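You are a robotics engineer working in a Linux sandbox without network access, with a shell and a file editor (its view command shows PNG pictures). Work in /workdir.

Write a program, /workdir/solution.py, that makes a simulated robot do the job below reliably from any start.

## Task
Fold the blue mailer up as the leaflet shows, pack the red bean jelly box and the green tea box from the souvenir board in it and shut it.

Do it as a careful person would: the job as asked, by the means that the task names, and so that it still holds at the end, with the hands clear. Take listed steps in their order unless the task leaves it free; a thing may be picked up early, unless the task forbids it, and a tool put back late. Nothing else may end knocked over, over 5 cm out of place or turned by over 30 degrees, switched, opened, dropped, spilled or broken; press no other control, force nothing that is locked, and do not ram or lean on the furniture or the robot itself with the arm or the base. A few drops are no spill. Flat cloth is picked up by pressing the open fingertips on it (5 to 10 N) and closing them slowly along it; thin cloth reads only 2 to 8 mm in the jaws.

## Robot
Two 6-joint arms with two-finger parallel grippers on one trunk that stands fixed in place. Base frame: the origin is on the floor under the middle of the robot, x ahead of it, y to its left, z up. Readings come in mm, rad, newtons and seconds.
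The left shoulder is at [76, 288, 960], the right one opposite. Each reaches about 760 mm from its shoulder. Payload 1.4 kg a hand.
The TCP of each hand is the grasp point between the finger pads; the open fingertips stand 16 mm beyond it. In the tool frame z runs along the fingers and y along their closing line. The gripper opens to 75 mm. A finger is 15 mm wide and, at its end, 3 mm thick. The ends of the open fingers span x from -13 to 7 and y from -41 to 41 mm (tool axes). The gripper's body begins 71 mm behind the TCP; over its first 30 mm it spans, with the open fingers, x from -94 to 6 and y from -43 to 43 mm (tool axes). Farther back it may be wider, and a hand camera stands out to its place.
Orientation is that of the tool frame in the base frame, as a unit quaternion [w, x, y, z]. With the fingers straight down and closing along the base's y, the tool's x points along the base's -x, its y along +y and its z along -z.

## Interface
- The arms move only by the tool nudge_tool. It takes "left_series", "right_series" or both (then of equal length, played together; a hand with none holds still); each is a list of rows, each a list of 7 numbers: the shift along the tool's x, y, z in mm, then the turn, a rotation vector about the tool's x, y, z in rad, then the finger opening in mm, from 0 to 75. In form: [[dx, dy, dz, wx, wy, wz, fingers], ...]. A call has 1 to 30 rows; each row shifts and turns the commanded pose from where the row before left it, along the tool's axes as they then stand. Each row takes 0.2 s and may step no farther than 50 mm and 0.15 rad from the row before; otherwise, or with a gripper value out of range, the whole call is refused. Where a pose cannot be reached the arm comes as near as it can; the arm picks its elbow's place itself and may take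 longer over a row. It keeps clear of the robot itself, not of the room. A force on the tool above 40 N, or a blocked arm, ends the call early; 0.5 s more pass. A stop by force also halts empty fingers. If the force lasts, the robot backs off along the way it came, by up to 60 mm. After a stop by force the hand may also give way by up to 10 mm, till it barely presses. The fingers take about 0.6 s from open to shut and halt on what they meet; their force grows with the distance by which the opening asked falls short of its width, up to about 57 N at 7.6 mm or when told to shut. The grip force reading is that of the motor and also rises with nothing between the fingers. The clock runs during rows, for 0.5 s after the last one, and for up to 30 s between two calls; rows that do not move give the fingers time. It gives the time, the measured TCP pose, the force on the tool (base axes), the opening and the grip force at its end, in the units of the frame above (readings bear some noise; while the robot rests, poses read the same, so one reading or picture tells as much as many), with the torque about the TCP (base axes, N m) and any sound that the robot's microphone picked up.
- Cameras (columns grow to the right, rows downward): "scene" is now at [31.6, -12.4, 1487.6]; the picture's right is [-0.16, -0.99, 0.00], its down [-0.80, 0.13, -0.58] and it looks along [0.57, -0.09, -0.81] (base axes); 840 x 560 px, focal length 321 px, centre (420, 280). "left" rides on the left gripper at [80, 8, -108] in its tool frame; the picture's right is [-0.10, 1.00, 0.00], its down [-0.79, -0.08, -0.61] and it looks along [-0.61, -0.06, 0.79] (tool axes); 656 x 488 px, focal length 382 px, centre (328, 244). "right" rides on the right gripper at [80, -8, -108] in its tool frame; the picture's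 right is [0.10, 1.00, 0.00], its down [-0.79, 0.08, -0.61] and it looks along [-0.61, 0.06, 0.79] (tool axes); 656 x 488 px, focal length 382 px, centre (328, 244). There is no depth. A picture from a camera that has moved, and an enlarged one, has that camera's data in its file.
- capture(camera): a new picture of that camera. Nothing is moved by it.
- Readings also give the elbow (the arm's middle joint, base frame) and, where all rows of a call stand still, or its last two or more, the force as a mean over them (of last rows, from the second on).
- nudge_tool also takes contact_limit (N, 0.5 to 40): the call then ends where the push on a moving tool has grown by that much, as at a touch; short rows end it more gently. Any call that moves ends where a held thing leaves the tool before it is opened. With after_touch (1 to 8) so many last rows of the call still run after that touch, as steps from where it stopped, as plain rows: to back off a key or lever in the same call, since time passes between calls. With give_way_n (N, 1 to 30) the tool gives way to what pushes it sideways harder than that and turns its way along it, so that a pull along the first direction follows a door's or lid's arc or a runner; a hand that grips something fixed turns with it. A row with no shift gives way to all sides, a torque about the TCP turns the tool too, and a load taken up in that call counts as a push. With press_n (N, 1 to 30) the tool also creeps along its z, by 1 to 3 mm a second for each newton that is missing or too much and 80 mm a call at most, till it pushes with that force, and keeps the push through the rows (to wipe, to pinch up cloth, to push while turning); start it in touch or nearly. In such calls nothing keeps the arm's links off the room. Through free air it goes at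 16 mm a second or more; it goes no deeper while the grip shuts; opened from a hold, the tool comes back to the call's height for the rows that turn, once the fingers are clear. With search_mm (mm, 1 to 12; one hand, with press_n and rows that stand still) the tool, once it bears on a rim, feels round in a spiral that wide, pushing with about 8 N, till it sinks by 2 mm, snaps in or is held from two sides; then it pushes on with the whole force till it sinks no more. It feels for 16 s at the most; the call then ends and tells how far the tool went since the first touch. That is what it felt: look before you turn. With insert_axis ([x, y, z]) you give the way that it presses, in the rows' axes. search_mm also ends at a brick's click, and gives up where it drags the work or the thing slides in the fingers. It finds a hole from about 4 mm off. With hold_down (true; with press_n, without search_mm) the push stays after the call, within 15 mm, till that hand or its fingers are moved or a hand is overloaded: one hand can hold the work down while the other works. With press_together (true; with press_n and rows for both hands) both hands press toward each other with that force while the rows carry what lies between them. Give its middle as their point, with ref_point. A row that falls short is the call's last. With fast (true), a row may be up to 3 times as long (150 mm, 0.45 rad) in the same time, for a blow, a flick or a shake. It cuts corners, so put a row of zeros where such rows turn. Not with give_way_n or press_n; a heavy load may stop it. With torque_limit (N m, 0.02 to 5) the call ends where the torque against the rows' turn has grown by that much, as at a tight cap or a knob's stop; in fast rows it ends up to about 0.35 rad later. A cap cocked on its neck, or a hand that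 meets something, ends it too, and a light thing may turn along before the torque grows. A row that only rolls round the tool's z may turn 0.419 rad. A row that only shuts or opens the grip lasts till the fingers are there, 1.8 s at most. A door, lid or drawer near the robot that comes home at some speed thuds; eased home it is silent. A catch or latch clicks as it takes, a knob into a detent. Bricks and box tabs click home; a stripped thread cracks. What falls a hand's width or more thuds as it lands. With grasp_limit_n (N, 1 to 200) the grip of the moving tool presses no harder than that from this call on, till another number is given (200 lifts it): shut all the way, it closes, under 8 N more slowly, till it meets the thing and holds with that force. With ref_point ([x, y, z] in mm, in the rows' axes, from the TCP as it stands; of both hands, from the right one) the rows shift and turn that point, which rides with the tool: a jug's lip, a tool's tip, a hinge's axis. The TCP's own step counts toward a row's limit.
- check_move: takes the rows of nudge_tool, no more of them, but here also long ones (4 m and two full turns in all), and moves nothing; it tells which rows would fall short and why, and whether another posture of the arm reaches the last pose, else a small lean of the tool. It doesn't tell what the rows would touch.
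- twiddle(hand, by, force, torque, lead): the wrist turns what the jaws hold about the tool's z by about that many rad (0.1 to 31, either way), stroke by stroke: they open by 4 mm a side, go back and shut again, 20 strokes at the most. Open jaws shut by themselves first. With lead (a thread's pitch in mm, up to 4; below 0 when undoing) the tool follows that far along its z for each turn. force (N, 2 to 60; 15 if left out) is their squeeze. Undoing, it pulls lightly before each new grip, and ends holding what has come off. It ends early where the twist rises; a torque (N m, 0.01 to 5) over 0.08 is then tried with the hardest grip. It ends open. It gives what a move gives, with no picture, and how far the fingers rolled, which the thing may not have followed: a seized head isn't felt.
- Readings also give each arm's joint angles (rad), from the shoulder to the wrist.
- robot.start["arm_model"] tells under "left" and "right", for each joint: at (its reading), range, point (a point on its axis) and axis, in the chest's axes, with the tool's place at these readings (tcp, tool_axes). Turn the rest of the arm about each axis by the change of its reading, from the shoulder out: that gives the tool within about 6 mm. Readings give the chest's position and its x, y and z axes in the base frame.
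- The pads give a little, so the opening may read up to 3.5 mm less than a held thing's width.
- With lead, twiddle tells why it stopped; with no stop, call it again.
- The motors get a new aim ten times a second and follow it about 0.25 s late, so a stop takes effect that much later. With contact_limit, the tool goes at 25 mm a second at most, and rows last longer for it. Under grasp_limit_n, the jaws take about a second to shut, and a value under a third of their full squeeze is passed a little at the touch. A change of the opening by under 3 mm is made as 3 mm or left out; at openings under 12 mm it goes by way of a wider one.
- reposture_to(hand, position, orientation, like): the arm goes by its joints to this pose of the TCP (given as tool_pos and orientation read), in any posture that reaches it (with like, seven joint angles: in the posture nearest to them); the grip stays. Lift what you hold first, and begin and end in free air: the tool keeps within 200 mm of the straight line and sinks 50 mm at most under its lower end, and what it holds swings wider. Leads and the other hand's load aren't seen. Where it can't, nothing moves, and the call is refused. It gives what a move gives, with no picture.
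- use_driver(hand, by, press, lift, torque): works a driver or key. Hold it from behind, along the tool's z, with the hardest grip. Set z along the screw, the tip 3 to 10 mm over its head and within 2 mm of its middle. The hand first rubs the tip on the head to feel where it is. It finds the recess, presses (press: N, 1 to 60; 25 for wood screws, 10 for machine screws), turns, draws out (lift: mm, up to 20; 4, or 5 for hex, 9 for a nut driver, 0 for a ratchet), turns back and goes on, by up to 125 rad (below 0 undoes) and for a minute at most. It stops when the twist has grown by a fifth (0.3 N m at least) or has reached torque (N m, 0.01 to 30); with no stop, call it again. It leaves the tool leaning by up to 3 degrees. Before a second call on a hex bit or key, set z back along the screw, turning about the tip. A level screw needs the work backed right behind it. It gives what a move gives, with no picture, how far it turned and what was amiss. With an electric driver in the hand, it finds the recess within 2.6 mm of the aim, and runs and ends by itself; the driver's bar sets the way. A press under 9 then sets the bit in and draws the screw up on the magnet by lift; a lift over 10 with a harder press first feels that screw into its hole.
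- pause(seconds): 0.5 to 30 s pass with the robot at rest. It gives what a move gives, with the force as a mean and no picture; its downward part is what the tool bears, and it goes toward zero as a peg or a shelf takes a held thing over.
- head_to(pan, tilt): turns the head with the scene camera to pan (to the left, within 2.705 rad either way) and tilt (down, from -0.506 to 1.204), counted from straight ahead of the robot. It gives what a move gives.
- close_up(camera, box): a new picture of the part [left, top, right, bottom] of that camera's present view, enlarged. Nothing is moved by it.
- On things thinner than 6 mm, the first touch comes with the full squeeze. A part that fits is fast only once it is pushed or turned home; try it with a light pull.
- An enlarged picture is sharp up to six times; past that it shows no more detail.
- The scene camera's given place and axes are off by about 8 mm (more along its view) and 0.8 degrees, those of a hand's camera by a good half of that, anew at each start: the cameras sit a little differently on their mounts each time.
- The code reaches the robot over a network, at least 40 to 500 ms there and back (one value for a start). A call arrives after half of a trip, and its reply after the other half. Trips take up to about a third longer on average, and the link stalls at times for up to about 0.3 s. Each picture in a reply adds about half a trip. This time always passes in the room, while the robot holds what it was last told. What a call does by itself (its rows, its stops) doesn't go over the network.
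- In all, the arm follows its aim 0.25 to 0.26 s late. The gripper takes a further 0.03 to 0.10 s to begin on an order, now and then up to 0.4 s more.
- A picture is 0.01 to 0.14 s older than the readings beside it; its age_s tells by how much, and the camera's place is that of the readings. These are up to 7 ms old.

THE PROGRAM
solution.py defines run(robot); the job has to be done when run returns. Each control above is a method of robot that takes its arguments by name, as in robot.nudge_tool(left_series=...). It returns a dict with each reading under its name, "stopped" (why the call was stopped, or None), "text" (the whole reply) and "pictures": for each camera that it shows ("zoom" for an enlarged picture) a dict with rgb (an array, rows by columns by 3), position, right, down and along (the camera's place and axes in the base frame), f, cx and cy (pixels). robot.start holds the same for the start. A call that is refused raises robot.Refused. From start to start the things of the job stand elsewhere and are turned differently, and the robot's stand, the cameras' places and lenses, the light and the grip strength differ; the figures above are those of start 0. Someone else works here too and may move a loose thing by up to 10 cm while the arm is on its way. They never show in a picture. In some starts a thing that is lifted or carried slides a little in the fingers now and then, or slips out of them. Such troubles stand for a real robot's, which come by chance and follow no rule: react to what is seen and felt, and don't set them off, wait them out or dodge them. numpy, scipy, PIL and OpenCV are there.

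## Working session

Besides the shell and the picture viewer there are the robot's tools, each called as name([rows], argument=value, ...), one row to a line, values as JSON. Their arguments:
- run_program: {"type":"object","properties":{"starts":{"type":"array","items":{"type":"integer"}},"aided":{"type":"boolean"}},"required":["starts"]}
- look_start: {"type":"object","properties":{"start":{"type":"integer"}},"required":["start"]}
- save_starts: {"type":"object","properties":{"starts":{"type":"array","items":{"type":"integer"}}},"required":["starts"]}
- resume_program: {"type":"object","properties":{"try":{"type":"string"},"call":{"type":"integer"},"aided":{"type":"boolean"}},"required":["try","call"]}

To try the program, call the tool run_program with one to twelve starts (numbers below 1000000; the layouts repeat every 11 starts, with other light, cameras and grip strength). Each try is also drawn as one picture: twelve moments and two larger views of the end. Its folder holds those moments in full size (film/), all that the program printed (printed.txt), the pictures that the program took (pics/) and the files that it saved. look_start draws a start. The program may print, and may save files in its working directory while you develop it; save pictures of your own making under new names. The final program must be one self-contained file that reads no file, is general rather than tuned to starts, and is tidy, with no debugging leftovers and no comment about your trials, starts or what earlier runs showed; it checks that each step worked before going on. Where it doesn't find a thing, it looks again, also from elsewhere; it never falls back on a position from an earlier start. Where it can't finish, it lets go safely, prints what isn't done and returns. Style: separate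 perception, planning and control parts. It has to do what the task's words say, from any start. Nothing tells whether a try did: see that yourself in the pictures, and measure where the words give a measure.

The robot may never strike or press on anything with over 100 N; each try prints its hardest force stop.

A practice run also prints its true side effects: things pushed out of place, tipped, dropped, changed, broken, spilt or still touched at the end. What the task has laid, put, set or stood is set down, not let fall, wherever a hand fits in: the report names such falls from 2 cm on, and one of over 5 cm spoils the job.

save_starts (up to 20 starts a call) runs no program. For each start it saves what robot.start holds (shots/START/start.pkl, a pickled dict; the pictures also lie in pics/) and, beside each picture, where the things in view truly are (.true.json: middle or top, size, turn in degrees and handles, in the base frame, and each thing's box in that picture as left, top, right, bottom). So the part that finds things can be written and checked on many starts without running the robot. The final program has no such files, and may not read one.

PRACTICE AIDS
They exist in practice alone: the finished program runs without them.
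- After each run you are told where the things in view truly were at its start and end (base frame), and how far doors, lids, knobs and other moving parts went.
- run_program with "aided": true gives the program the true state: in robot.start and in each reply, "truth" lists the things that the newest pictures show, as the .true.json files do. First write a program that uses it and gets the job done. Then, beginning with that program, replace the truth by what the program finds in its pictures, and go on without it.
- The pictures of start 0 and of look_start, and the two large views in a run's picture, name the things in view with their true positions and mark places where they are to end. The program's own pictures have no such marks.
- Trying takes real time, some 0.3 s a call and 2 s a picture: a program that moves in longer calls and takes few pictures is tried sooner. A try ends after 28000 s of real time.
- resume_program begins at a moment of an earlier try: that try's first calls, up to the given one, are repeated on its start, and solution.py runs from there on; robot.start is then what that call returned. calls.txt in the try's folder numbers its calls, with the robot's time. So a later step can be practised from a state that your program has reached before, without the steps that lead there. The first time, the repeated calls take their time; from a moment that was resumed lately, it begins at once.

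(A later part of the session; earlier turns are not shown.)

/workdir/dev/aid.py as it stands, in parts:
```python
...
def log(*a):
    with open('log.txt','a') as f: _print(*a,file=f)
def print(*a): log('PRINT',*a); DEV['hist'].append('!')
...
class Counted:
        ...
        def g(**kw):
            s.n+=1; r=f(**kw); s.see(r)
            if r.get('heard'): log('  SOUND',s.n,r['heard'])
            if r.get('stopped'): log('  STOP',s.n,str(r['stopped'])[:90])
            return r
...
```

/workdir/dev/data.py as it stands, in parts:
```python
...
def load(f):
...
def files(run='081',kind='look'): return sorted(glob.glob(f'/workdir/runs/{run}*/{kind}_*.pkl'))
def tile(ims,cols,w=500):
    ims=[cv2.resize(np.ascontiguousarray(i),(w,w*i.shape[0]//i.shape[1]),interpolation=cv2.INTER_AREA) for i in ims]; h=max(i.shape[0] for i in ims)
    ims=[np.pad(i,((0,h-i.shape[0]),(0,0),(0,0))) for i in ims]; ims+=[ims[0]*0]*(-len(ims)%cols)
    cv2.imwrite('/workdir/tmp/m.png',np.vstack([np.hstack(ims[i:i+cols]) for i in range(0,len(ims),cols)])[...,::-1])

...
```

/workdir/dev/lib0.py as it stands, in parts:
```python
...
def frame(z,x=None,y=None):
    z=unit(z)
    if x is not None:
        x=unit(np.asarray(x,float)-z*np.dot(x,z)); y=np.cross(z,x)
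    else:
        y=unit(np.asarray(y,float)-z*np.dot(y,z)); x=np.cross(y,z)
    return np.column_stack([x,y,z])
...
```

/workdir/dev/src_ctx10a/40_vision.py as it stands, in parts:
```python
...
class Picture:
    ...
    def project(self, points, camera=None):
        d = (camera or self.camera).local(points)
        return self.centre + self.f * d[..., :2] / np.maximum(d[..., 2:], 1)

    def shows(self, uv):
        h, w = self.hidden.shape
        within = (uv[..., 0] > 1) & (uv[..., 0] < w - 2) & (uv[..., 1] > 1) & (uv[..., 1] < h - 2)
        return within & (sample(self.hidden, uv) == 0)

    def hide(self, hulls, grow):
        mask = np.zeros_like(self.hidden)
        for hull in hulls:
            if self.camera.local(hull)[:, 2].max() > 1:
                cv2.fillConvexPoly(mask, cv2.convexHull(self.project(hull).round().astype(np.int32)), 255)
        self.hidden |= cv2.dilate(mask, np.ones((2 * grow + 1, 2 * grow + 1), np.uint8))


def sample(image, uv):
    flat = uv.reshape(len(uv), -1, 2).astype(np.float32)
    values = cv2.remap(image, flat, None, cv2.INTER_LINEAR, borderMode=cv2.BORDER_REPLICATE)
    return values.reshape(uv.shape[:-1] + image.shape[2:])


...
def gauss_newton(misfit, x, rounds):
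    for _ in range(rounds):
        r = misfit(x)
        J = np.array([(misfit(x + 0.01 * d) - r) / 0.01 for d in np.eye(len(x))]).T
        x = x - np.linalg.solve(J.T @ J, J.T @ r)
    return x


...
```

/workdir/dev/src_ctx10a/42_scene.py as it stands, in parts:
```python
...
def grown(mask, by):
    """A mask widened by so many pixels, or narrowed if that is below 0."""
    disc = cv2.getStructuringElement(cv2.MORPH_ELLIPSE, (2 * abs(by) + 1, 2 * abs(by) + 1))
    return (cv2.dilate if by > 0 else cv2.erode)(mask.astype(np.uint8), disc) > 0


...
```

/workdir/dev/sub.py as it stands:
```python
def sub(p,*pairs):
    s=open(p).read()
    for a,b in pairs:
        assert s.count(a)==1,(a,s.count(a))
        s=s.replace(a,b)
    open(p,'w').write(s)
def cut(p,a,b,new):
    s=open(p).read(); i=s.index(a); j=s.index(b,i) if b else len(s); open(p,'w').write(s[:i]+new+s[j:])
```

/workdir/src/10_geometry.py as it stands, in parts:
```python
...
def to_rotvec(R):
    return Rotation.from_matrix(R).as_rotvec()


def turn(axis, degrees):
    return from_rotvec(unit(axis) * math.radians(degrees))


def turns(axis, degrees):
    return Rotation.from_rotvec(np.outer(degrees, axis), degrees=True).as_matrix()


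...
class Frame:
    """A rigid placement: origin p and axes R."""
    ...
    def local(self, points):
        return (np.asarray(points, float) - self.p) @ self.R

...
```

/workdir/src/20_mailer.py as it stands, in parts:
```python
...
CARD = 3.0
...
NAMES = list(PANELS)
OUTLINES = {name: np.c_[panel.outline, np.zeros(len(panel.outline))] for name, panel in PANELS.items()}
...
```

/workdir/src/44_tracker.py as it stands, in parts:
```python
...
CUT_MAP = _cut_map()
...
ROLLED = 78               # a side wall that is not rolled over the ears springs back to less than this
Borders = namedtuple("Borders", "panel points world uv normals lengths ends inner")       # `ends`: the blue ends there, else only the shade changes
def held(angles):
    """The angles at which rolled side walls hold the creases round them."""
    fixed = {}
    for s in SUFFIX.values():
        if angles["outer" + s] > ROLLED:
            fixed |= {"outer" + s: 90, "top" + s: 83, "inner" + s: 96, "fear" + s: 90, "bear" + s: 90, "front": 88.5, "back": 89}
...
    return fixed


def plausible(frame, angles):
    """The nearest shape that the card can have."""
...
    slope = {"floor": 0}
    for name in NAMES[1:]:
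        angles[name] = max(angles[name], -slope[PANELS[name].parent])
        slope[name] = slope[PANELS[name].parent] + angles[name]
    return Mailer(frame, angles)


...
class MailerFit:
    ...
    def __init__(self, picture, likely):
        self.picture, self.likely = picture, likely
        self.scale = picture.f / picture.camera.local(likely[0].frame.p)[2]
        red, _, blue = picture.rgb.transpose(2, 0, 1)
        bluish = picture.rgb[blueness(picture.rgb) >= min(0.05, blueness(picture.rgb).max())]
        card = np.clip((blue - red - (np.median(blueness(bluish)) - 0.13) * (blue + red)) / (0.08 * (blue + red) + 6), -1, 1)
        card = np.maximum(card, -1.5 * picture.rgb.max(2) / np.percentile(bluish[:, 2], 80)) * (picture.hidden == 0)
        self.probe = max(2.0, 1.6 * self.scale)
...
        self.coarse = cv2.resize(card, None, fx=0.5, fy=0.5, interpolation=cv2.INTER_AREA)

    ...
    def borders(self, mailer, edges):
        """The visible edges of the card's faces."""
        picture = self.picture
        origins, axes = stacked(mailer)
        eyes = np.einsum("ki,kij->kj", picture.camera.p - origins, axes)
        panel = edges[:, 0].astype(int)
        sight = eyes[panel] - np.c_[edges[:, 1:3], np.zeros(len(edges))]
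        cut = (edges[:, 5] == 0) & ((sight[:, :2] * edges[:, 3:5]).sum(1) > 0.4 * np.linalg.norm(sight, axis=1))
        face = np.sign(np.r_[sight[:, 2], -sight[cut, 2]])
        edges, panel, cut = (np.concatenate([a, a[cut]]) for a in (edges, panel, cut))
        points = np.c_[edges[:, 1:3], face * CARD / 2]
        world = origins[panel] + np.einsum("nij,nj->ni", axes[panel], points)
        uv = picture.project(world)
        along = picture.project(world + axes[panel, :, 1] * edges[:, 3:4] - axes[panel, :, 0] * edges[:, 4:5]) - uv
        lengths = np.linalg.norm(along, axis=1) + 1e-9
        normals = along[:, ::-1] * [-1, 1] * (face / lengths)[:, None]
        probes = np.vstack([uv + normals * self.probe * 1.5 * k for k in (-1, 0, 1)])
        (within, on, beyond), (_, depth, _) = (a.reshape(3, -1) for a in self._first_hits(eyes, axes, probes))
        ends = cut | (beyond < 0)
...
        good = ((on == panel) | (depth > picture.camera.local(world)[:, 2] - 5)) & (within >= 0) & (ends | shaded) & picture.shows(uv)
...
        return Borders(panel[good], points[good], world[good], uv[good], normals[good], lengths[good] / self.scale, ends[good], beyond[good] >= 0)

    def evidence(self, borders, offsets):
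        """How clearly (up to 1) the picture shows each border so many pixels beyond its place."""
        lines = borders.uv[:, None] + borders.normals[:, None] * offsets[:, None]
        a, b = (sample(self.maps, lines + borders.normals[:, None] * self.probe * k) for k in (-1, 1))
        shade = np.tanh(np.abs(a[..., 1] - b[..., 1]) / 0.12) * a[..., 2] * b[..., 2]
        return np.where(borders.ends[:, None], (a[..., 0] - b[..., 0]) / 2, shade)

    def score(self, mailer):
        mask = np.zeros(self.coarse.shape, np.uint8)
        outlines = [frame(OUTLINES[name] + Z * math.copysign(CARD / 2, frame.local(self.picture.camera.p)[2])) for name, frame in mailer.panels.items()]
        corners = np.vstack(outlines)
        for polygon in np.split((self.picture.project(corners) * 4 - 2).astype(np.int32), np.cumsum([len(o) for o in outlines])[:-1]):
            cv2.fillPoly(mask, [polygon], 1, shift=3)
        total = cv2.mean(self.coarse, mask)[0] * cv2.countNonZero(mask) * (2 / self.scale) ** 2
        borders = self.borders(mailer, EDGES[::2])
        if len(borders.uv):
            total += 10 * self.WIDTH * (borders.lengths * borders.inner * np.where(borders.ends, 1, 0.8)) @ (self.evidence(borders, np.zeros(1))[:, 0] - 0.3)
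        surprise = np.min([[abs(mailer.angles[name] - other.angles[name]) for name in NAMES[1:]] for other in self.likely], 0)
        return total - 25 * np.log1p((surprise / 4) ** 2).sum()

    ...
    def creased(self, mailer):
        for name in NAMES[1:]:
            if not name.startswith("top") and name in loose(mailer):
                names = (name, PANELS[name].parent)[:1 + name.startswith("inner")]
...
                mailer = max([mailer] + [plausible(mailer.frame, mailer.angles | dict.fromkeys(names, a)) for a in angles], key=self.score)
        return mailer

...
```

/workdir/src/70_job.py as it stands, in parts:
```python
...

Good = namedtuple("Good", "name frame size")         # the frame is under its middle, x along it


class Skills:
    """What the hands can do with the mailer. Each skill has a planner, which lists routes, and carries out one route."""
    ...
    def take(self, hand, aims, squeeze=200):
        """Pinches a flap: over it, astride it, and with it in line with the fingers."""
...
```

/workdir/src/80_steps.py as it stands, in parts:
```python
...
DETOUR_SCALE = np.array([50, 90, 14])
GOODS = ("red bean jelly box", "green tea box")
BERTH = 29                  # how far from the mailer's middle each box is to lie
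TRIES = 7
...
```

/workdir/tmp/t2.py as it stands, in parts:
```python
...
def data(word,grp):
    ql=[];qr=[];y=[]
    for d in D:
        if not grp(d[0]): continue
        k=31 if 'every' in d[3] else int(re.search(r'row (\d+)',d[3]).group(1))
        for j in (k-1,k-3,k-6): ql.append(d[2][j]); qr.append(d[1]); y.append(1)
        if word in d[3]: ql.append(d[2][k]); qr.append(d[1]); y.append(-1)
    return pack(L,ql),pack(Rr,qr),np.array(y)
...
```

View /workdir/tmp/m.png

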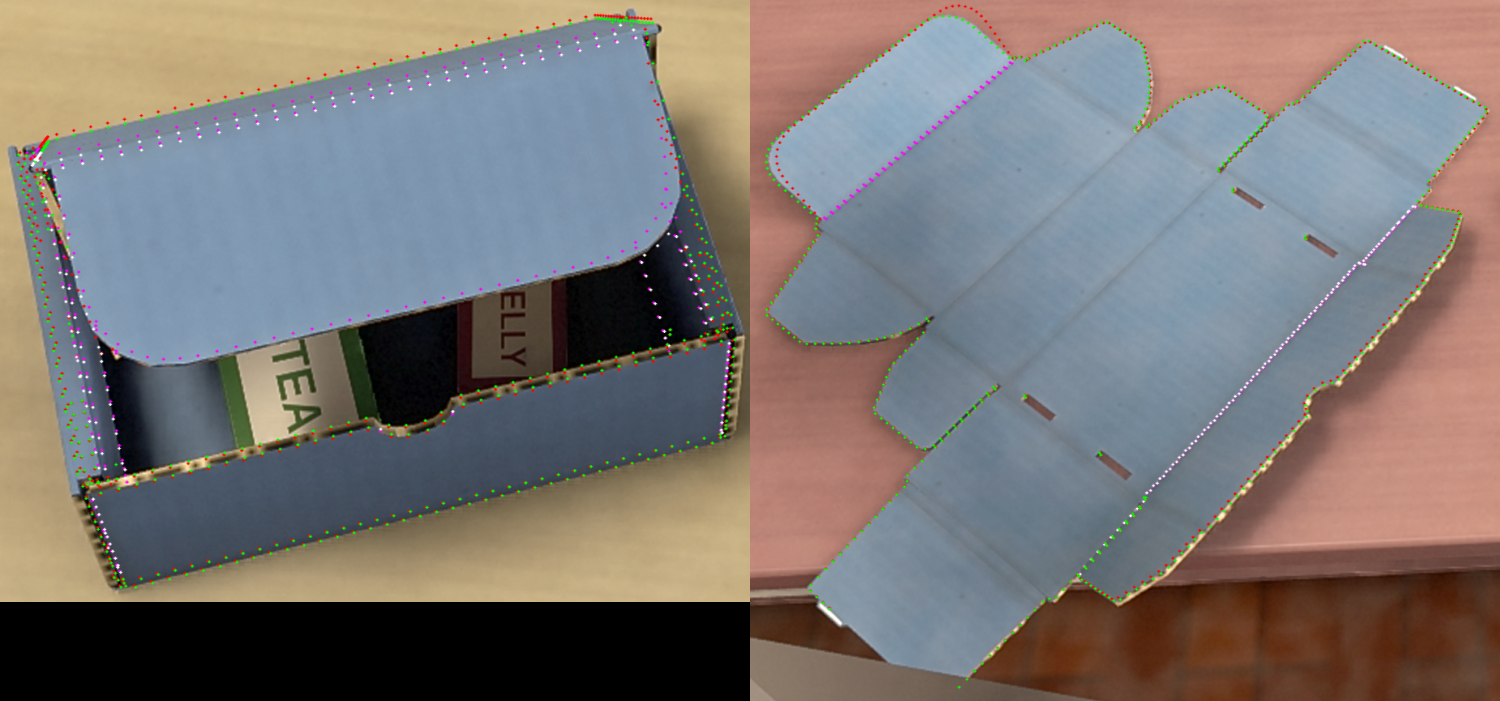

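```bash
cd /workdir && python - <<'E'
exec(open('dev/sub.py').read())
p='src/44_tracker.py'
sub(p,('''"front": 88.5, "back": 89}
    return fixed
''','''"front": 88.5, "back": 89}
            if angles["lid"] > 25 and angles["wing" + s] > 60:
                fixed["wing" + s] = 98
    if fixed and angles["lid"] > TUCKED and angles["tuck"] > 80:
        fixed["tuck"] = np.interp(angles["lid"], (TUCKED, 72, 91), (105, 101, 88))
    return fixed
'''),
('''    angles = angles | held(angles) | {"lid": min(angles["lid"], 91)}
''','''    angles = angles | {"lid": min(angles["lid"], 91), "tuck": min(angles["tuck"], 80)} | held(angles)
'''),
('ROLLED = 78 ','TUCKED = 57               # from this angle of the lid on, its tuck flap reaches behind the front wall\nROLLED = 78 '),
('''        bent = np.abs((axes[within, :, 2] * axes[beyond, :, 2]).sum(1)) < 0.85
''','''        rolled = [NAMES.index(name) for name in held(mailer.angles) if "ear" in name]
        shaded = (len(rolled) == 4) & ((panel == NAMES.index("tuck")) | (panel == NAMES.index("lid")) & (edges[:, 3] != 0))
'''),
('(ends | bent) & picture.shows(uv)','(ends | shaded) & picture.shows(uv)\n        good &= ~np.isin(panel, rolled)'),
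('''        self.maps = cv2.GaussianBlur(np.dstack([card, np.log(blue + 15)]), (0, 0), 0.45 * self.probe)
''','''        clear = ~grown(card < -0.6, round(2 * self.probe))
        self.maps = cv2.GaussianBlur(np.dstack([card, np.log(blue + 15), clear]), (0, 0), 0.45 * self.probe)
'''),
('''np.clip(np.minimum(a[..., 0], b[..., 0]) + 0.7, 0, 1)''','''a[..., 2] * b[..., 2]'''),
('''                angles = np.arange(-30 + mailer.angles[name] % 3, 125, 3)
''','''                step, most = (1.5, 93) if name == "lid" else (3, 125)
                angles = np.arange(-30 + mailer.angles[name] % step, most, step)
'''),
('np.where(borders.ends, 1, 0.5))','np.where(borders.ends, 1, 0.8))'))
E
OMP_NUM_THREADS=1 python dev/trk.py 081 1
```

```text
213 t 4.032973294521126 share [55.3 67.2 82.1]
x:-0.2/0.9 y:0.1/1.0 yaw:-0.0/0.3 front:0.4/2.1 back:0.0/1.4 lid:0.2/2.6 tuck:0.0/2.5 fearR:0.3/2.2 bearR:0.0/1.4 outerR:0.0/0.5 topR:0.1/2.0 innerR:0.0/2.2 wingR:0.0/2.2 fearL:0.1/1.2 bearL:0.5/2.1 outerL:0.0/0.7 topL:0.0/6.3 innerL:0.0/6.0 wingL:-0.1/3.9
44 081_1/0801 tuck-lid sh0.73 g64 tuck=66+8
72 081_2/0852 tuck-lid sh0.71 g-23 tuck=65+8
82 081_3/0218 fold-the sh0.80 g34 y=0+3
113 081_5/0489 roll-L sh0.80 g28 wingL=0-6
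149 081_6/0869 tuck-lid sh0.56 g-1 lid=37+51 tuck=68+22
bad 5
```

```bash
cd /workdir && python - <<'E'
exec(open('dev/sub.py').read())
p='src/44_tracker.py'
sub(p,('''        surprise = np.min(''','''        if mailer.angles["lid"] > 45:
            cover = np.vstack([mailer.panels[name](points) for name, points in COVER.items()])
            uv = self.picture.project(cover[cover[:, 2] > mailer.frame.p[2] + 63])
            total += 50 * (sample(self.maps, uv)[:, 0] - 1) @ self.picture.shows(uv)
        surprise = np.min('''),
('TUCKED = 57 ','COVER = {name: np.array(list(product(range(-60, 61, 10), range(*span, 10), [0]))) for name, span in (("lid", (135, 220)), ("tuck", (240, 280)))}\nTUCKED = 57 '))
E
grep -h -A9 "STEP pack" runs/081_start{1,6,8}/log.txt | grep -v -E "^--|SLIDE|taken|there" | cut -c1-150 | head -64; cat src/50_control.py | sed -n 1,178p
```

```text
STEP pack the red bean jelly box: right 1.6 1.6 #566 t=0
  above #572 [196 177  58] g75/0 
  gripped #578 [194 182  16] g35/4 
  carried #585 [ 31  10 101] g35/4 rw=-178 rx=410 ry=89 rz=847 x=413 yaw=-88
  over #589 [28 10 43] g35/4 ry=91 rz=789
  down #591 [29  8 12] g35/4 rz=759
  off #594 [25 12 97] g44/0 
LOOK 
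STEP pack the green tea box: right 3.7 3.7 #600 t=0
  above #606 [288 184  57] g75/0 
  gripped #612 [284 189  16] g44/8 
  carried #619 [-28   7 102] g44/9 gw=-178 gx=410 gy=148 gz=848
  over #622 [-28   7  44] g44/8 gz=790
  down #624 [-27   6  12] g44/8 gz=759
  off #627 [-29   8  95] g54/0 
LOOK 
STEP fold in the lid's wingL: left 2.6 2.6 #633 t=0
  drift [414.4 115.3 748.7]
STEP pack the red bean jelly box: left 2.6 2.6 #623 t=0
  above #630 [283  99  64] g75/0 
  gripped #636 [279  98  13] g33/4 rw=-151
  carried #643 [ 29   9 100] g32/5 rw=164 rx=381 ry=186 rz=849 y=226 yaw=-94
  over #646 [29  8 40] g32/6 rz=790
  down #648 [29  6 13] g32/5 rx=378 rz=762
  off #651 [33 14 94] g42/0 
LOOK 
STEP pack the green tea box: left inf inf #656 t=0
LOOK 
STEP pack the green tea box: right 2.5 2.5 #673 t=0
  above #679 [282 -44  62] g74/0 
  gripped #685 [282 -39  16] g42/4 
  carried #691 [-28  -2 100] g42/5 gw=-152 gx=383 gy=144 gz=849
  over #694 [-29  -3  43] g42/6 gz=792
  down #696 [-28  -5  10] g42/5 gy=142 gz=761
  off #699 [-29  -2  93] g51/0 
LOOK 
STEP fold in the lid's wingL: left 3.1 3.1 #705 t=0
  drift [410.3 122.  749.2]
STEP pack the red bean jelly box: left 3.7 3.7 #595 t=0
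  above #598 [347  16  61] g75/0 
  gripped #603 [348  18  17] g37/6 
  STOP 604 stopped in row 6 (left hand): the held thing left the tool; the commanded pose is now the 
  carried #609 [-27   8 103] g0/10 rx=443 ry=-144
  over #611 [-28   9  45] g0/10 
  down #613 [-29   3   8] g0/10 
  off #616 [-30   9  97] g45/0 x=453 y=187
LOOK 
STEP pack the red bean jelly box: left 3.7 3.7 #621 t=0
  above #627 [335  10  62] g75/0 
  gripped #632 [334  10  16] g37/6 rx=441
  carried #638 [-29   8 105] g36/5 rt=6 rw=-4 rx=460 ry=214 rz=844 x=457 yaw=-91
  over #641 [-29   6  43] g36/5 rx=458 rz=783
  down #643 [-28   8  17] g36/6 rt=4 rx=460 rz=757
  off #646 [-27  13 100] g45/0 rt=0
LOOK 
STEP pack the green tea box: right 20.8 20.8 #651 t=0
LOOK 
STEP pack the green tea box: right 3.5 3.5 #671 t=0
  above #677 [323 -22  56] g75/0 
  gripped #683 [324 -19  14] g38/7 
  STOP 685 stopped in row 6 (right hand): the held thing left the tool; the commanded pose is now the
  carried #690 [ 28  -2 102] g0/28 gw=-124 gx=499 gy=-133
  over #693 [28 -4 41] g0/28 
  down #695 [29 -6  5] g0/28 
# ---------------------------------------------------------------------------
# Control
# ---------------------------------------------------------------------------
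class Drive:
    """Turns aims of one hand into rows, leading each soft joint by its friction and by the wanted push."""

    def __init__(self, arm, reply):
        self.arm = arm
        self.grip = float(np.clip(reply[arm.hand + "_grip_width"], 0, 75))
        self.anchor(reply)

    def anchor(self, reply):
        self.q = self.arm.joints(reply)
        self.command = self.q.copy()
        self.heading = np.zeros(6)
        self.trim = np.zeros(6)
        self.push, self.at = NO_PUSH, TIP

    @property
    def pose(self):
        return self.arm.true_pose(self.q, self.arm.give(self.q, 0))

    def lead(self, q, grip, push, at):
        """The joint command under which the arm comes to q and exerts the push."""
        arm = self.arm
        self.heading = np.clip(self.heading + (q - self.q) / 0.002, -1, 1)
        self.q, self.grip, self.push, self.at = q, grip, push, at
        return q + (arm.FRICTION + arm.BACKLASH) * self.heading + self.trim + arm.push_torques(q, push, at) / arm.STIFFNESS

    def rows_needed(self, command):
        step = self.arm.read_pose(self.command).inverse() @ self.arm.read_pose(command)
        return max(1, math.ceil(np.linalg.norm(step.p) / 46), math.ceil(np.linalg.norm(to_rotvec(step.R)) / 0.14))

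    def rows_to(self, command, count):
        poses = [self.arm.read_pose(q) for q in np.linspace(self.command, command, count + 1)]
        self.command = command
        steps = [a.inverse() @ b for a, b in zip(poses, poses[1:])]
        return [[*step.p, *to_rotvec(step.R), self.grip] for step in steps]


class Body:
    """Moves the arms to true poses and keeps the latest readings."""

    def __init__(self, robot):
        self.robot = robot
        self.reply = robot.start
        self.clicked = False
        self.adrift = set()
        self.arms = {hand: Arm(hand) for hand in HANDS}
        self.drives = {hand: Drive(self.arms[hand], robot.start) for hand in HANDS}

    def note(self, reply):
        if "left_joint angles" in reply:
            self.reply = reply
        if "click" in reply.get("heard", ""):
            self.clicked = True
        return reply

    def joints(self, hand):
        return self.arms[hand].joints(self.reply)

    def give(self, hand):
        q = self.joints(hand)
        return self.arms[hand].give(q, np.tanh((self.drives[hand].command - q) / 0.003))

    def pose(self, hand):
        return self.arms[hand].true_pose(self.joints(hand), self.give(hand))

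    def opening(self, hand):
        return self.reply[hand + "_grip_width"]

    def _solve(self, hand, pose):
        q, margin = self.arms[hand].solve(pose)
        if margin < 0.01:
            raise Trouble("a pose is out of the %s arm's reach" % hand)
        return q

    def _track(self, aims, step, by_joints):
        """Per hand, the joint angles, opening and push of each row; the hands pass their aims together."""
        state = {hand: Aim(d.pose, d.grip, d.push, d.at) for hand, d in self.drives.items() if hand in aims}
        track = {hand: [] for hand in aims}
        for k in range(max(map(len, aims.values()))):
            legs = {}
            for hand, old in state.items():
                new = aims[hand][min(k, len(aims[hand]) - 1)]
                state[hand] = Aim(*(a if b is None else b for a, b in zip(old, new)))
                legs[hand] = (old, state[hand])
            ends = {hand: [self.arms[hand].solve(a.pose)[0], self._solve(hand, b.pose)] for hand, (a, b) in legs.items()}
            count = 1
            for hand, (a, b) in legs.items():
                length = max(np.linalg.norm(b.pose.p - a.pose.p), 300 * np.linalg.norm(to_rotvec(a.pose.R.T @ b.pose.R)))
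                if by_joints:
                    way = [self.arms[hand].read_pose(q) for q in np.linspace(*ends[hand], 9)]
                    length = 8 * max(max(np.linalg.norm(u.p - v.p), 300 * np.linalg.norm(to_rotvec(u.R.T @ v.R)))
                                     for u, v in zip(way, way[1:]))
                count = max(count, math.ceil(length / step), math.ceil(np.linalg.norm(np.subtract(b.push, a.push)) / 4))
            for share in np.arange(1, count + 1) / count:
                for hand, (a, b) in legs.items():
                    q0, q1 = ends[hand]
                    q = q0 + (q1 - q0) * share if by_joints else self._solve(hand, a.pose.towards(b.pose, share))
                    track[hand].append((q, b.grip, a.push + np.subtract(b.push, a.push) * share, b.at))
        return track

    def _play(self, track, **options):
        """Sends the track in calls. A call that ends because the card left the jaws goes on from there."""
        done, total = 0, max(map(len, track.values()))
        while done < total:
            rows, origins = {hand: [] for hand in track}, []
            while done < total and len(origins) < 26:
                commands = {hand: self.drives[hand].lead(*track[hand][done]) for hand in track}
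                count = max(self.drives[hand].rows_needed(command) for hand, command in commands.items())
                for hand, command in commands.items():
                    rows[hand] += self.drives[hand].rows_to(command, count)
                origins += [done] * count
                done += 1
            reply = self.note(self.robot.nudge_tool(**{hand + "_series": rows[hand] for hand in rows}, **options))
            if reply["stopped"]:
                for hand, drive in self.drives.items():
                    if hand not in track and drive.push.any():
                        track[hand] = [(drive.q, drive.grip, drive.push, drive.at)] * total
                    drive.anchor(reply)
                row = re.search(r"row (\d+)", reply["stopped"])
                if "left the tool" not in reply["stopped"] or not row:
                    self.adrift.update(HANDS)
                    raise Trouble("a move ended early: " + reply["stopped"])
                done = origins[min(int(row[1]), len(origins)) - 1]
            for key in (key for key in reply if "out of reach" in key):
                self.adrift.update(hand for hand in HANDS if hand in key)
                if max(map(float, re.findall(r"short by ([\d.]+) mm", str(reply[key]))), default=math.inf) > 12:
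                    raise Trouble("%s: %s" % (key, reply[key]))

    def anchor(self, hand):
        """After a move that fell short, sets the robot's command to where the hand is, so that it is known again."""
        if hand in self.adrift:
            self.adrift.remove(hand)
            position, orientation, joints = (self.reply[hand + key] for key in ("_tool_pos", "_orientation", "_joint angles"))
            with suppress(self.robot.Refused):
                before = self.reply
                self.note(self.robot.reposture_to(hand=hand, position=position, orientation=orientation, like=joints))
                self.drives[hand].anchor(before)

    def move(self, aims, step=25, wait=0, by_joints=False, **options):
        """Takes each hand through its list of aims, at most `step` mm a row, then rests for `wait` rows."""
        track = self._track(aims, step, by_joints)
        self._play({hand: rows + rows[-1:] * wait for hand, rows in track.items()}, **options)

    def pause(self, seconds):
        self.note(self.robot.pause(seconds=seconds))

    def miss(self, hand):
        """How far the fingertips are from their aim."""
        return self.pose(hand)(TIP) - self.drives[hand].pose(TIP)

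    def settle(self, hand, within=1.5, rounds=4):
        """In free air or against a light load, takes out what the joints still lack."""
        drive = self.drives[hand]
        for _ in range(rounds):
            if np.linalg.norm(self.miss(hand)) < within:
                break
            lack = drive.q + drive.arm.give(drive.q, 0) - self.joints(hand) - self.give(hand)
            drive.heading = np.clip(drive.heading + np.clip(lack / 0.004, -0.7, 0.7), -1, 1)
            drive.trim = np.clip(drive.trim + 0.7 * lack, -0.04, 0.04)
            self._play({hand: [(drive.q, drive.grip, drive.push, drive.at)]})

    def follow(self, hand, aims, step=10, within=3):
        """Goes from aim to aim against a light load, and makes sure of each."""
        for aim in aims:
            self.move({hand: [aim]}, step=step)
            self.settle(hand, within, 2)
            if np.linalg.norm(self.miss(hand)) > within + 12:
                raise Trouble("the %s hand is held up" % hand)

    def relax(self, hand):
        """The hand stays where it is, and stops pushing."""
        self.anchor(hand)
        drive = self.drives[hand]
        drive.q, drive.heading, drive.trim = self.joints(hand), np.zeros(6), np.zeros(6)
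        self._play({hand: [(drive.q, drive.grip, NO_PUSH, drive.at)]})
```

```bash
cd /workdir && cat > tmp/a.py <<'E'
exec(open('/workdir/dev/data.py').read())
import re
ims=[]
for s,hand,ns in ((1,'right',(572,585)),(6,'left',(630,643)),(8,'left',(627,638)),(8,'right',(677,690))):
    D=f'/workdir/runs/081_start{s}'; calls=[l.split() for l in open(D+'/calls.txt') if l[0].isdigit()]
    zs=sorted(int(os.path.basename(j).split('_')[0]) for j in glob.glob(f'{D}/pics/*_zoom.json')); cs=[int(c[0]) for c in calls if c[3]=='close_up']
    for n in ns:
        k=max(i for i,c in enumerate(cs) if c<n); m=sum(1 for c in calls if cs[k]<int(c[0])<=n and c[3]=='capture')
        hs=sorted((int(os.path.basename(j).split('_')[0]),j) for j in glob.glob(f'{D}/pics/*.png')); hs=[h for h in hs if h[0]>zs[k]]
        ims.append(cv2.imread(hs[m-1][1])[...,::-1])
for s in (2,4,7,9):
    d=load(files(f'081_start{s}','goods')[0]); ims.append(d['raw']); print([(g[0]-d['true'].frame.p*Z).round(1) for g in d['goods'].values()])
tile(ims,4,420)
E
python tmp/a.py
```

```text
[array([570.8, -65.1,   7. ]), array([ 547. , -164.1,    6.5])]
[array([ 450.6, -316.7,    6. ]), array([ 497.5, -401.2,    6. ])]
[array([396.1, -78.1,   7. ]), array([ 483.4, -112.3,    7. ])]
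[array([585.9, -37.3,   6. ]), array([512.9,  27.5,   7. ])]
```

View /workdir/tmp/m.png

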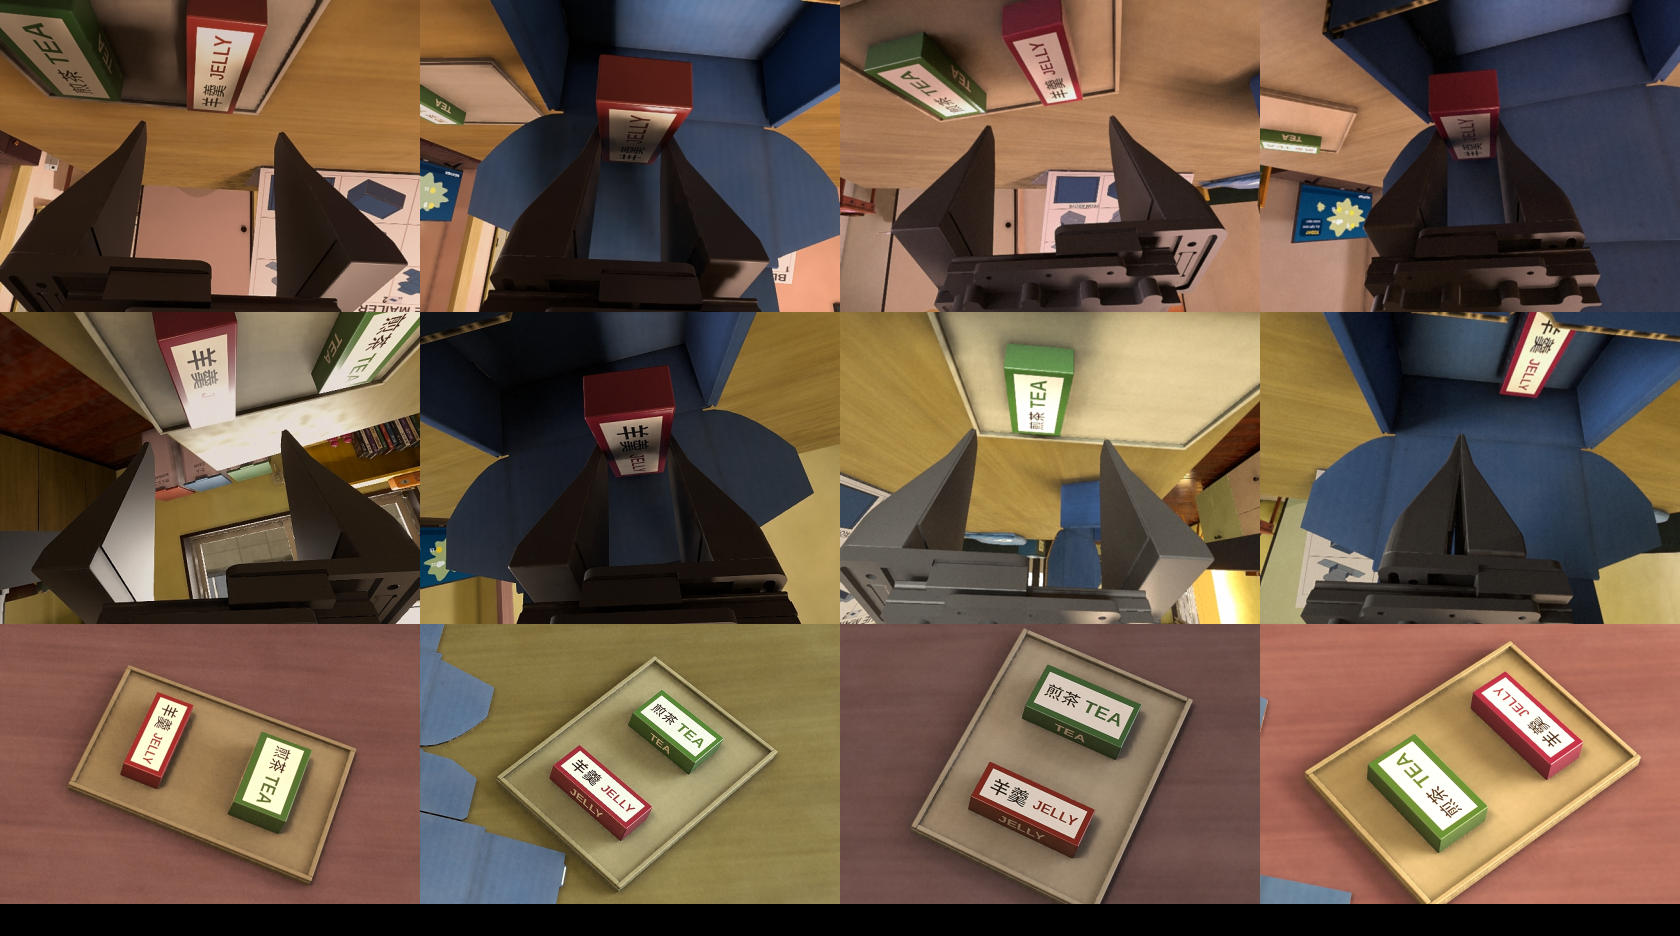

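```bash
cd /workdir && cat > src/43_goods.py <<'E'
# Each box: about how large it is, and weights of red, green and blue that are all above 0 for its colour.
GOODS = {"red bean jelly box": ((85, 35, 21), [(1, -2.05, 0), (1, 0, -1.6)]),
         "green tea box": ((76, 42, 21), [(-1.05, 1, 0), (0, 1, -1.15)])}
BOARD = 6.0
CUBE = np.array(list(product((-0.5, 0.5), (-0.5, 0.5), (0, 1))))
COMPASS = turns(Z, np.arange(0, 360, 5))[:, :2, 0]


class Good(namedtuple("Good", "name frame size")):
    """A box as it lies; its frame is under its middle, with x along it."""

    def corners(self, margin=0):
        return self.frame(CUBE * np.add(self.size, (2 * margin, 2 * margin, 0)))


def tinted(picture, name, region):
    """The pixels in a box's colour within the hull of some points."""
    return ((picture.rgb @ np.transpose(GOODS[name][1])).min(2) > 2) & (picture.hidden == 0) & (picture.mask([region]) > 0)


def patches(picture, name, region):
    """The patches in a box's colour that are not much too small for it, largest first: each one's hull and about where it lies."""
    mask = tinted(picture, name, region)
    labels = cv2.connectedComponents(grown(mask, 2).astype(np.uint8))[1] * mask
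    sizes = np.bincount(labels[mask], minlength=1)
    for label in (label for label in np.argsort(-sizes)[:4] if sizes[label] > 5):
        hull = cv2.convexHull(np.argwhere(labels == label)[:, ::-1].astype(np.float32))[:, 0]
        ray = picture.camera.R @ [*(np.mean([hull.min(0), hull.max(0)], 0) - picture.centre) / picture.f, 1]
        depth = (region[:, 2].min() + 15 - picture.camera.p[2]) / ray[2]
        if sizes[label] * (depth / picture.f) ** 2 > 120:
            yield hull, picture.camera.p + ray * depth


def fit_good(picture, name, hull, foot):
    """The box, on whichever face, whose silhouette is most like a hull, and by how many millimetres they differ."""
    scale = picture.f / picture.camera.local(foot)[2]
    reach = (hull @ COMPASS.T).max(0) + 0.8
    fits = []
    for size, yaw in product(np.take(GOODS[name][0], [(0, 1, 2), (0, 2, 1), (1, 2, 0)]), range(0, 180, 30)):
        def shaped(x):
            return Good(name, Frame(foot + (*x[:2], 0), turn(Z, yaw + x[2])), size + x[3:])

        def misfit(x):
            uv = picture.project(shaped(x).corners())
            beyond = ((uv @ COMPASS.T).max(0) - reach) / scale
            beyond[(beyond > 0) & ~picture.shows(uv)[(uv @ COMPASS.T).argmax(0)]] *= 0.02
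            return np.r_[beyond / (1 + beyond ** 2 / 4) ** 0.25 / 3, x[:3] / 100, x[3:] / size * 15]

        x = gauss_newton(misfit, np.zeros(6), 6)
        fits.append((shaped(x), np.linalg.norm(misfit(x)) / 3))
    return min(fits, key=lambda fit: fit[1])


E
python - <<'E'
exec(open('dev/sub.py').read())
cut('src/40_vision.py','    def hide','\n\ndef sample','''    def mask(self, hulls):
        mask = np.zeros_like(self.hidden)
        for hull in hulls:
            if self.camera.local(hull)[:, 2].max() > 1:
                cv2.fillConvexPoly(mask, cv2.convexHull(self.project(hull).round().astype(np.int32)), 255)
        return mask

    def hide(self, hulls, grow):
        self.hidden |= cv2.dilate(self.mask(hulls), np.ones((2 * grow + 1, 2 * grow + 1), np.uint8))
''')
sub('src/70_job.py',('''Good = namedtuple("Good", "name frame size")         # the frame is under its middle, x along it


''',''))
sub('src/80_steps.py',('''GOODS = ("red bean jelly box", "green tea box")
''',''))
E
cat > dev/gds.py <<'E'
exec(open('/workdir/dev/data.py').read())
E=[]
for f in files(sys.argv[1],'goods'):
    for name in GOODS:
        d=load(f); p=d['p']; T=d['true']; tp,tR,ts=d['goods'][name]; z=d['guess'].frame.p[2]; table=np.c_[d['outline'],np.full(len(d['outline']),z)]
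        P=list(patches(p,name,table)); ins=np.linalg.norm(T.frame.local(tp))<80
        if not P: print(f[-22:],name,'none'); continue
        hull,spot=P[0]; p.hide([fr(OUTLINES[n]) for n,fr in T.panels.items() if fr.local(spot)[2]*fr.local(p.camera.p)[2]<0],6)
        t=time.time(); g,q=fit_good(p,name,hull,np.r_[spot[:2],z+(CARD if ins else BOARD)])
        e=np.r_[(g.frame.p-tp)@tR,(np.degrees(to_rotvec(g.frame.R@tR.T)[2])+90)%180-90,g.size-ts,q]; E.append(e)
        if ins or abs(e).max()>3.5: print(f[-21:-4],name[:3],len(P),'in' if ins else '',e,ts)
print(len(E),np.median(E,0),np.abs(E).max(0),time.time()-t)
for f in files(sys.argv[1],'wide'):
    d=load(f); z=d['guess'].frame.p[2]; table=np.c_[d['outline'],np.full(len(d['outline']),z)]
    print([[round(np.linalg.norm((s-d['goods'][name][0])[:2])) for h,s in patches(d['p'],name,table)] for name in GOODS],end='')
E
python dev/gds.py 081
```

```text
start0/goods_0054 red 1  [ -1.3  -3.3  -1.    2.1  -2.5 -12.6  12.7   1. ] [83.0, 33.0, 21.0]
start1/goods_0052 red 1  [-0.7  1.4  0.5  1.6 -3.7 -2.4  0.6  0.7] [88.0, 35.0, 20.0]
start1/goods_0566 red 1  [-0.5  1.4  0.5  1.4 -3.5 -2.3  0.7  0.6] [88.0, 35.0, 20.0]
start1/goods_0600 red 1 in [ 0.2  0.5  0.5 -0.2 -3.5 -0.6  1.   0.3] [88.0, 35.0, 20.0]
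start1/goods_0633 red 1 in [ 0.2  0.9  0.5  0.3 -3.5 -0.4  1.   0.3] [88.0, 35.0, 20.0]
start1/goods_0633 gre 2 in [-0.4  0.5  0.5 -0.6 -3.2 -1.4  1.   0.2] [79.0, 44.0, 20.0]
start2/goods_0054 gre 1  [-1.9  0.5 -0.5  1.5 -3.5 -2.1 -0.9  0.5] [81.0, 45.0, 22.0]
start2/goods_0628 gre 1  [-2.   0.4 -0.5  1.2 -4.  -1.5 -1.   0.5] [81.0, 45.0, 22.0]
start2/goods_0658 red 1 in [ 1.2 -0.2  0.   0.4 -1.  -0.6  2.   0.2] [86.0, 35.0, 19.0]
start2/goods_0658 gre 1  [-2.2  0.3 -0.5  1.2 -4.3 -1.9 -1.   0.5] [81.0, 45.0, 22.0]
start2/goods_0689 red 1 in [ 1.4 -0.1  0.   0.4 -0.8 -0.5  2.   0.2] [86.0, 35.0, 19.0]
start2/goods_0689 gre 1 in [-2.9 -1.2 -0.5 -1.  -2.9 -1.1 -1.   0.4] [81.0, 45.0, 22.0]
start5/goods_0592 red 1 in [-0.8 -0.6  0.  -0.1 -3.2 -0.   2.   0.2] [88.0, 35.0, 19.0]
start5/goods_0624 red 1 in [-0.3  0.3  0.   0.6 -3.1 -0.1  2.   0.2] [88.0, 35.0, 19.0]
start5/goods_0624 gre 1 in [-0.7 -0.1  0.  -0.1 -3.  -0.6  2.   0.2] [79.0, 44.0, 19.0]
start6/goods_0656 red 1 in [ 2.6 -1.   0.   0.6  2.6 -1.  -0.3  0.9] [82.0, 33.0, 21.0]
start6/goods_0673 red 1 in [ 2.1 -0.3  0.  -0.6  2.7  0.4 -0.   0.4] [82.0, 33.0, 21.0]
start6/goods_0705 red 1 in [ 2.1 -0.3  0.  -0.7  2.6  0.4 -0.   0.4] [82.0, 33.0, 21.0]
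start6/goods_0705 gre 1 in [ 1.2 -0.6  0.  -0.4 -1.3 -0.5  2.   0.2] [77.0, 43.0, 19.0]
_start6/goods_0920.pkl red bean jelly box none
_start6/goods_0920.pkl green tea box none
start7/goods_0054 red 1  [ -0.6   1.3  -1.    0.5  -2.2 -13.9  10.6   1.1] [82.0, 33.0, 21.0]
start8/goods_0621 red 1  [-0.8  2.9 -0.5  3.  -1.  -3.6  0.5  1. ] [89.0, 36.0, 20.0]
start8/goods_0651 red 1 in [ 2.5  0.2 -0.5  0.7 -4.9 -1.5  0.9  0.4] [89.0, 36.0, 20.0]
start8/goods_0671 red 1 in [ 1.9 -0.2 -0.5  0.9 -4.4 -0.6  1.   0.3] [89.0, 36.0, 20.0]
start8/goods_0704 red 1 in [ 1.9 -0.3 -0.5  0.9 -4.4 -0.5  1.   0.3] [89.0, 36.0, 20.0]
start8/goods_0736 red 1 in [ 1.9 -0.3 -0.5  0.9 -4.3 -0.4  1.   0.2] [89.0, 36.0, 20.0]
start8/goods_0736 gre 1 in [ 5.3 -0.6  0.  -0.   5.7  0.7  1.9  0.4] [70.0, 39.0, 19.0]
58 [-0.1  0.3  0.   0.3 -1.5 -1.6  1.   0.4] [ 5.3  3.3  1.   3.   5.7 13.9 12.7  1.1] 0.06299304962158203
[[11], [5]][[40], [2]][[40], [2]][[], [2]][[], [6]][[39], []][[39], [28]][[], [30]][[], [20, 24]][[10], [9]][[13], [4]][[11], [3]][[10], [2]][[15], [3]][[16], [7]][[34], [5]][[34], [5]][[15], [5]][[], [5]][[], [7]][[], []][[], [9]][[4], [4]][[1], [4]][[2], [4]][[], [3]][[], [4]][[], [7]][[], [4]][[9], [9]]
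```

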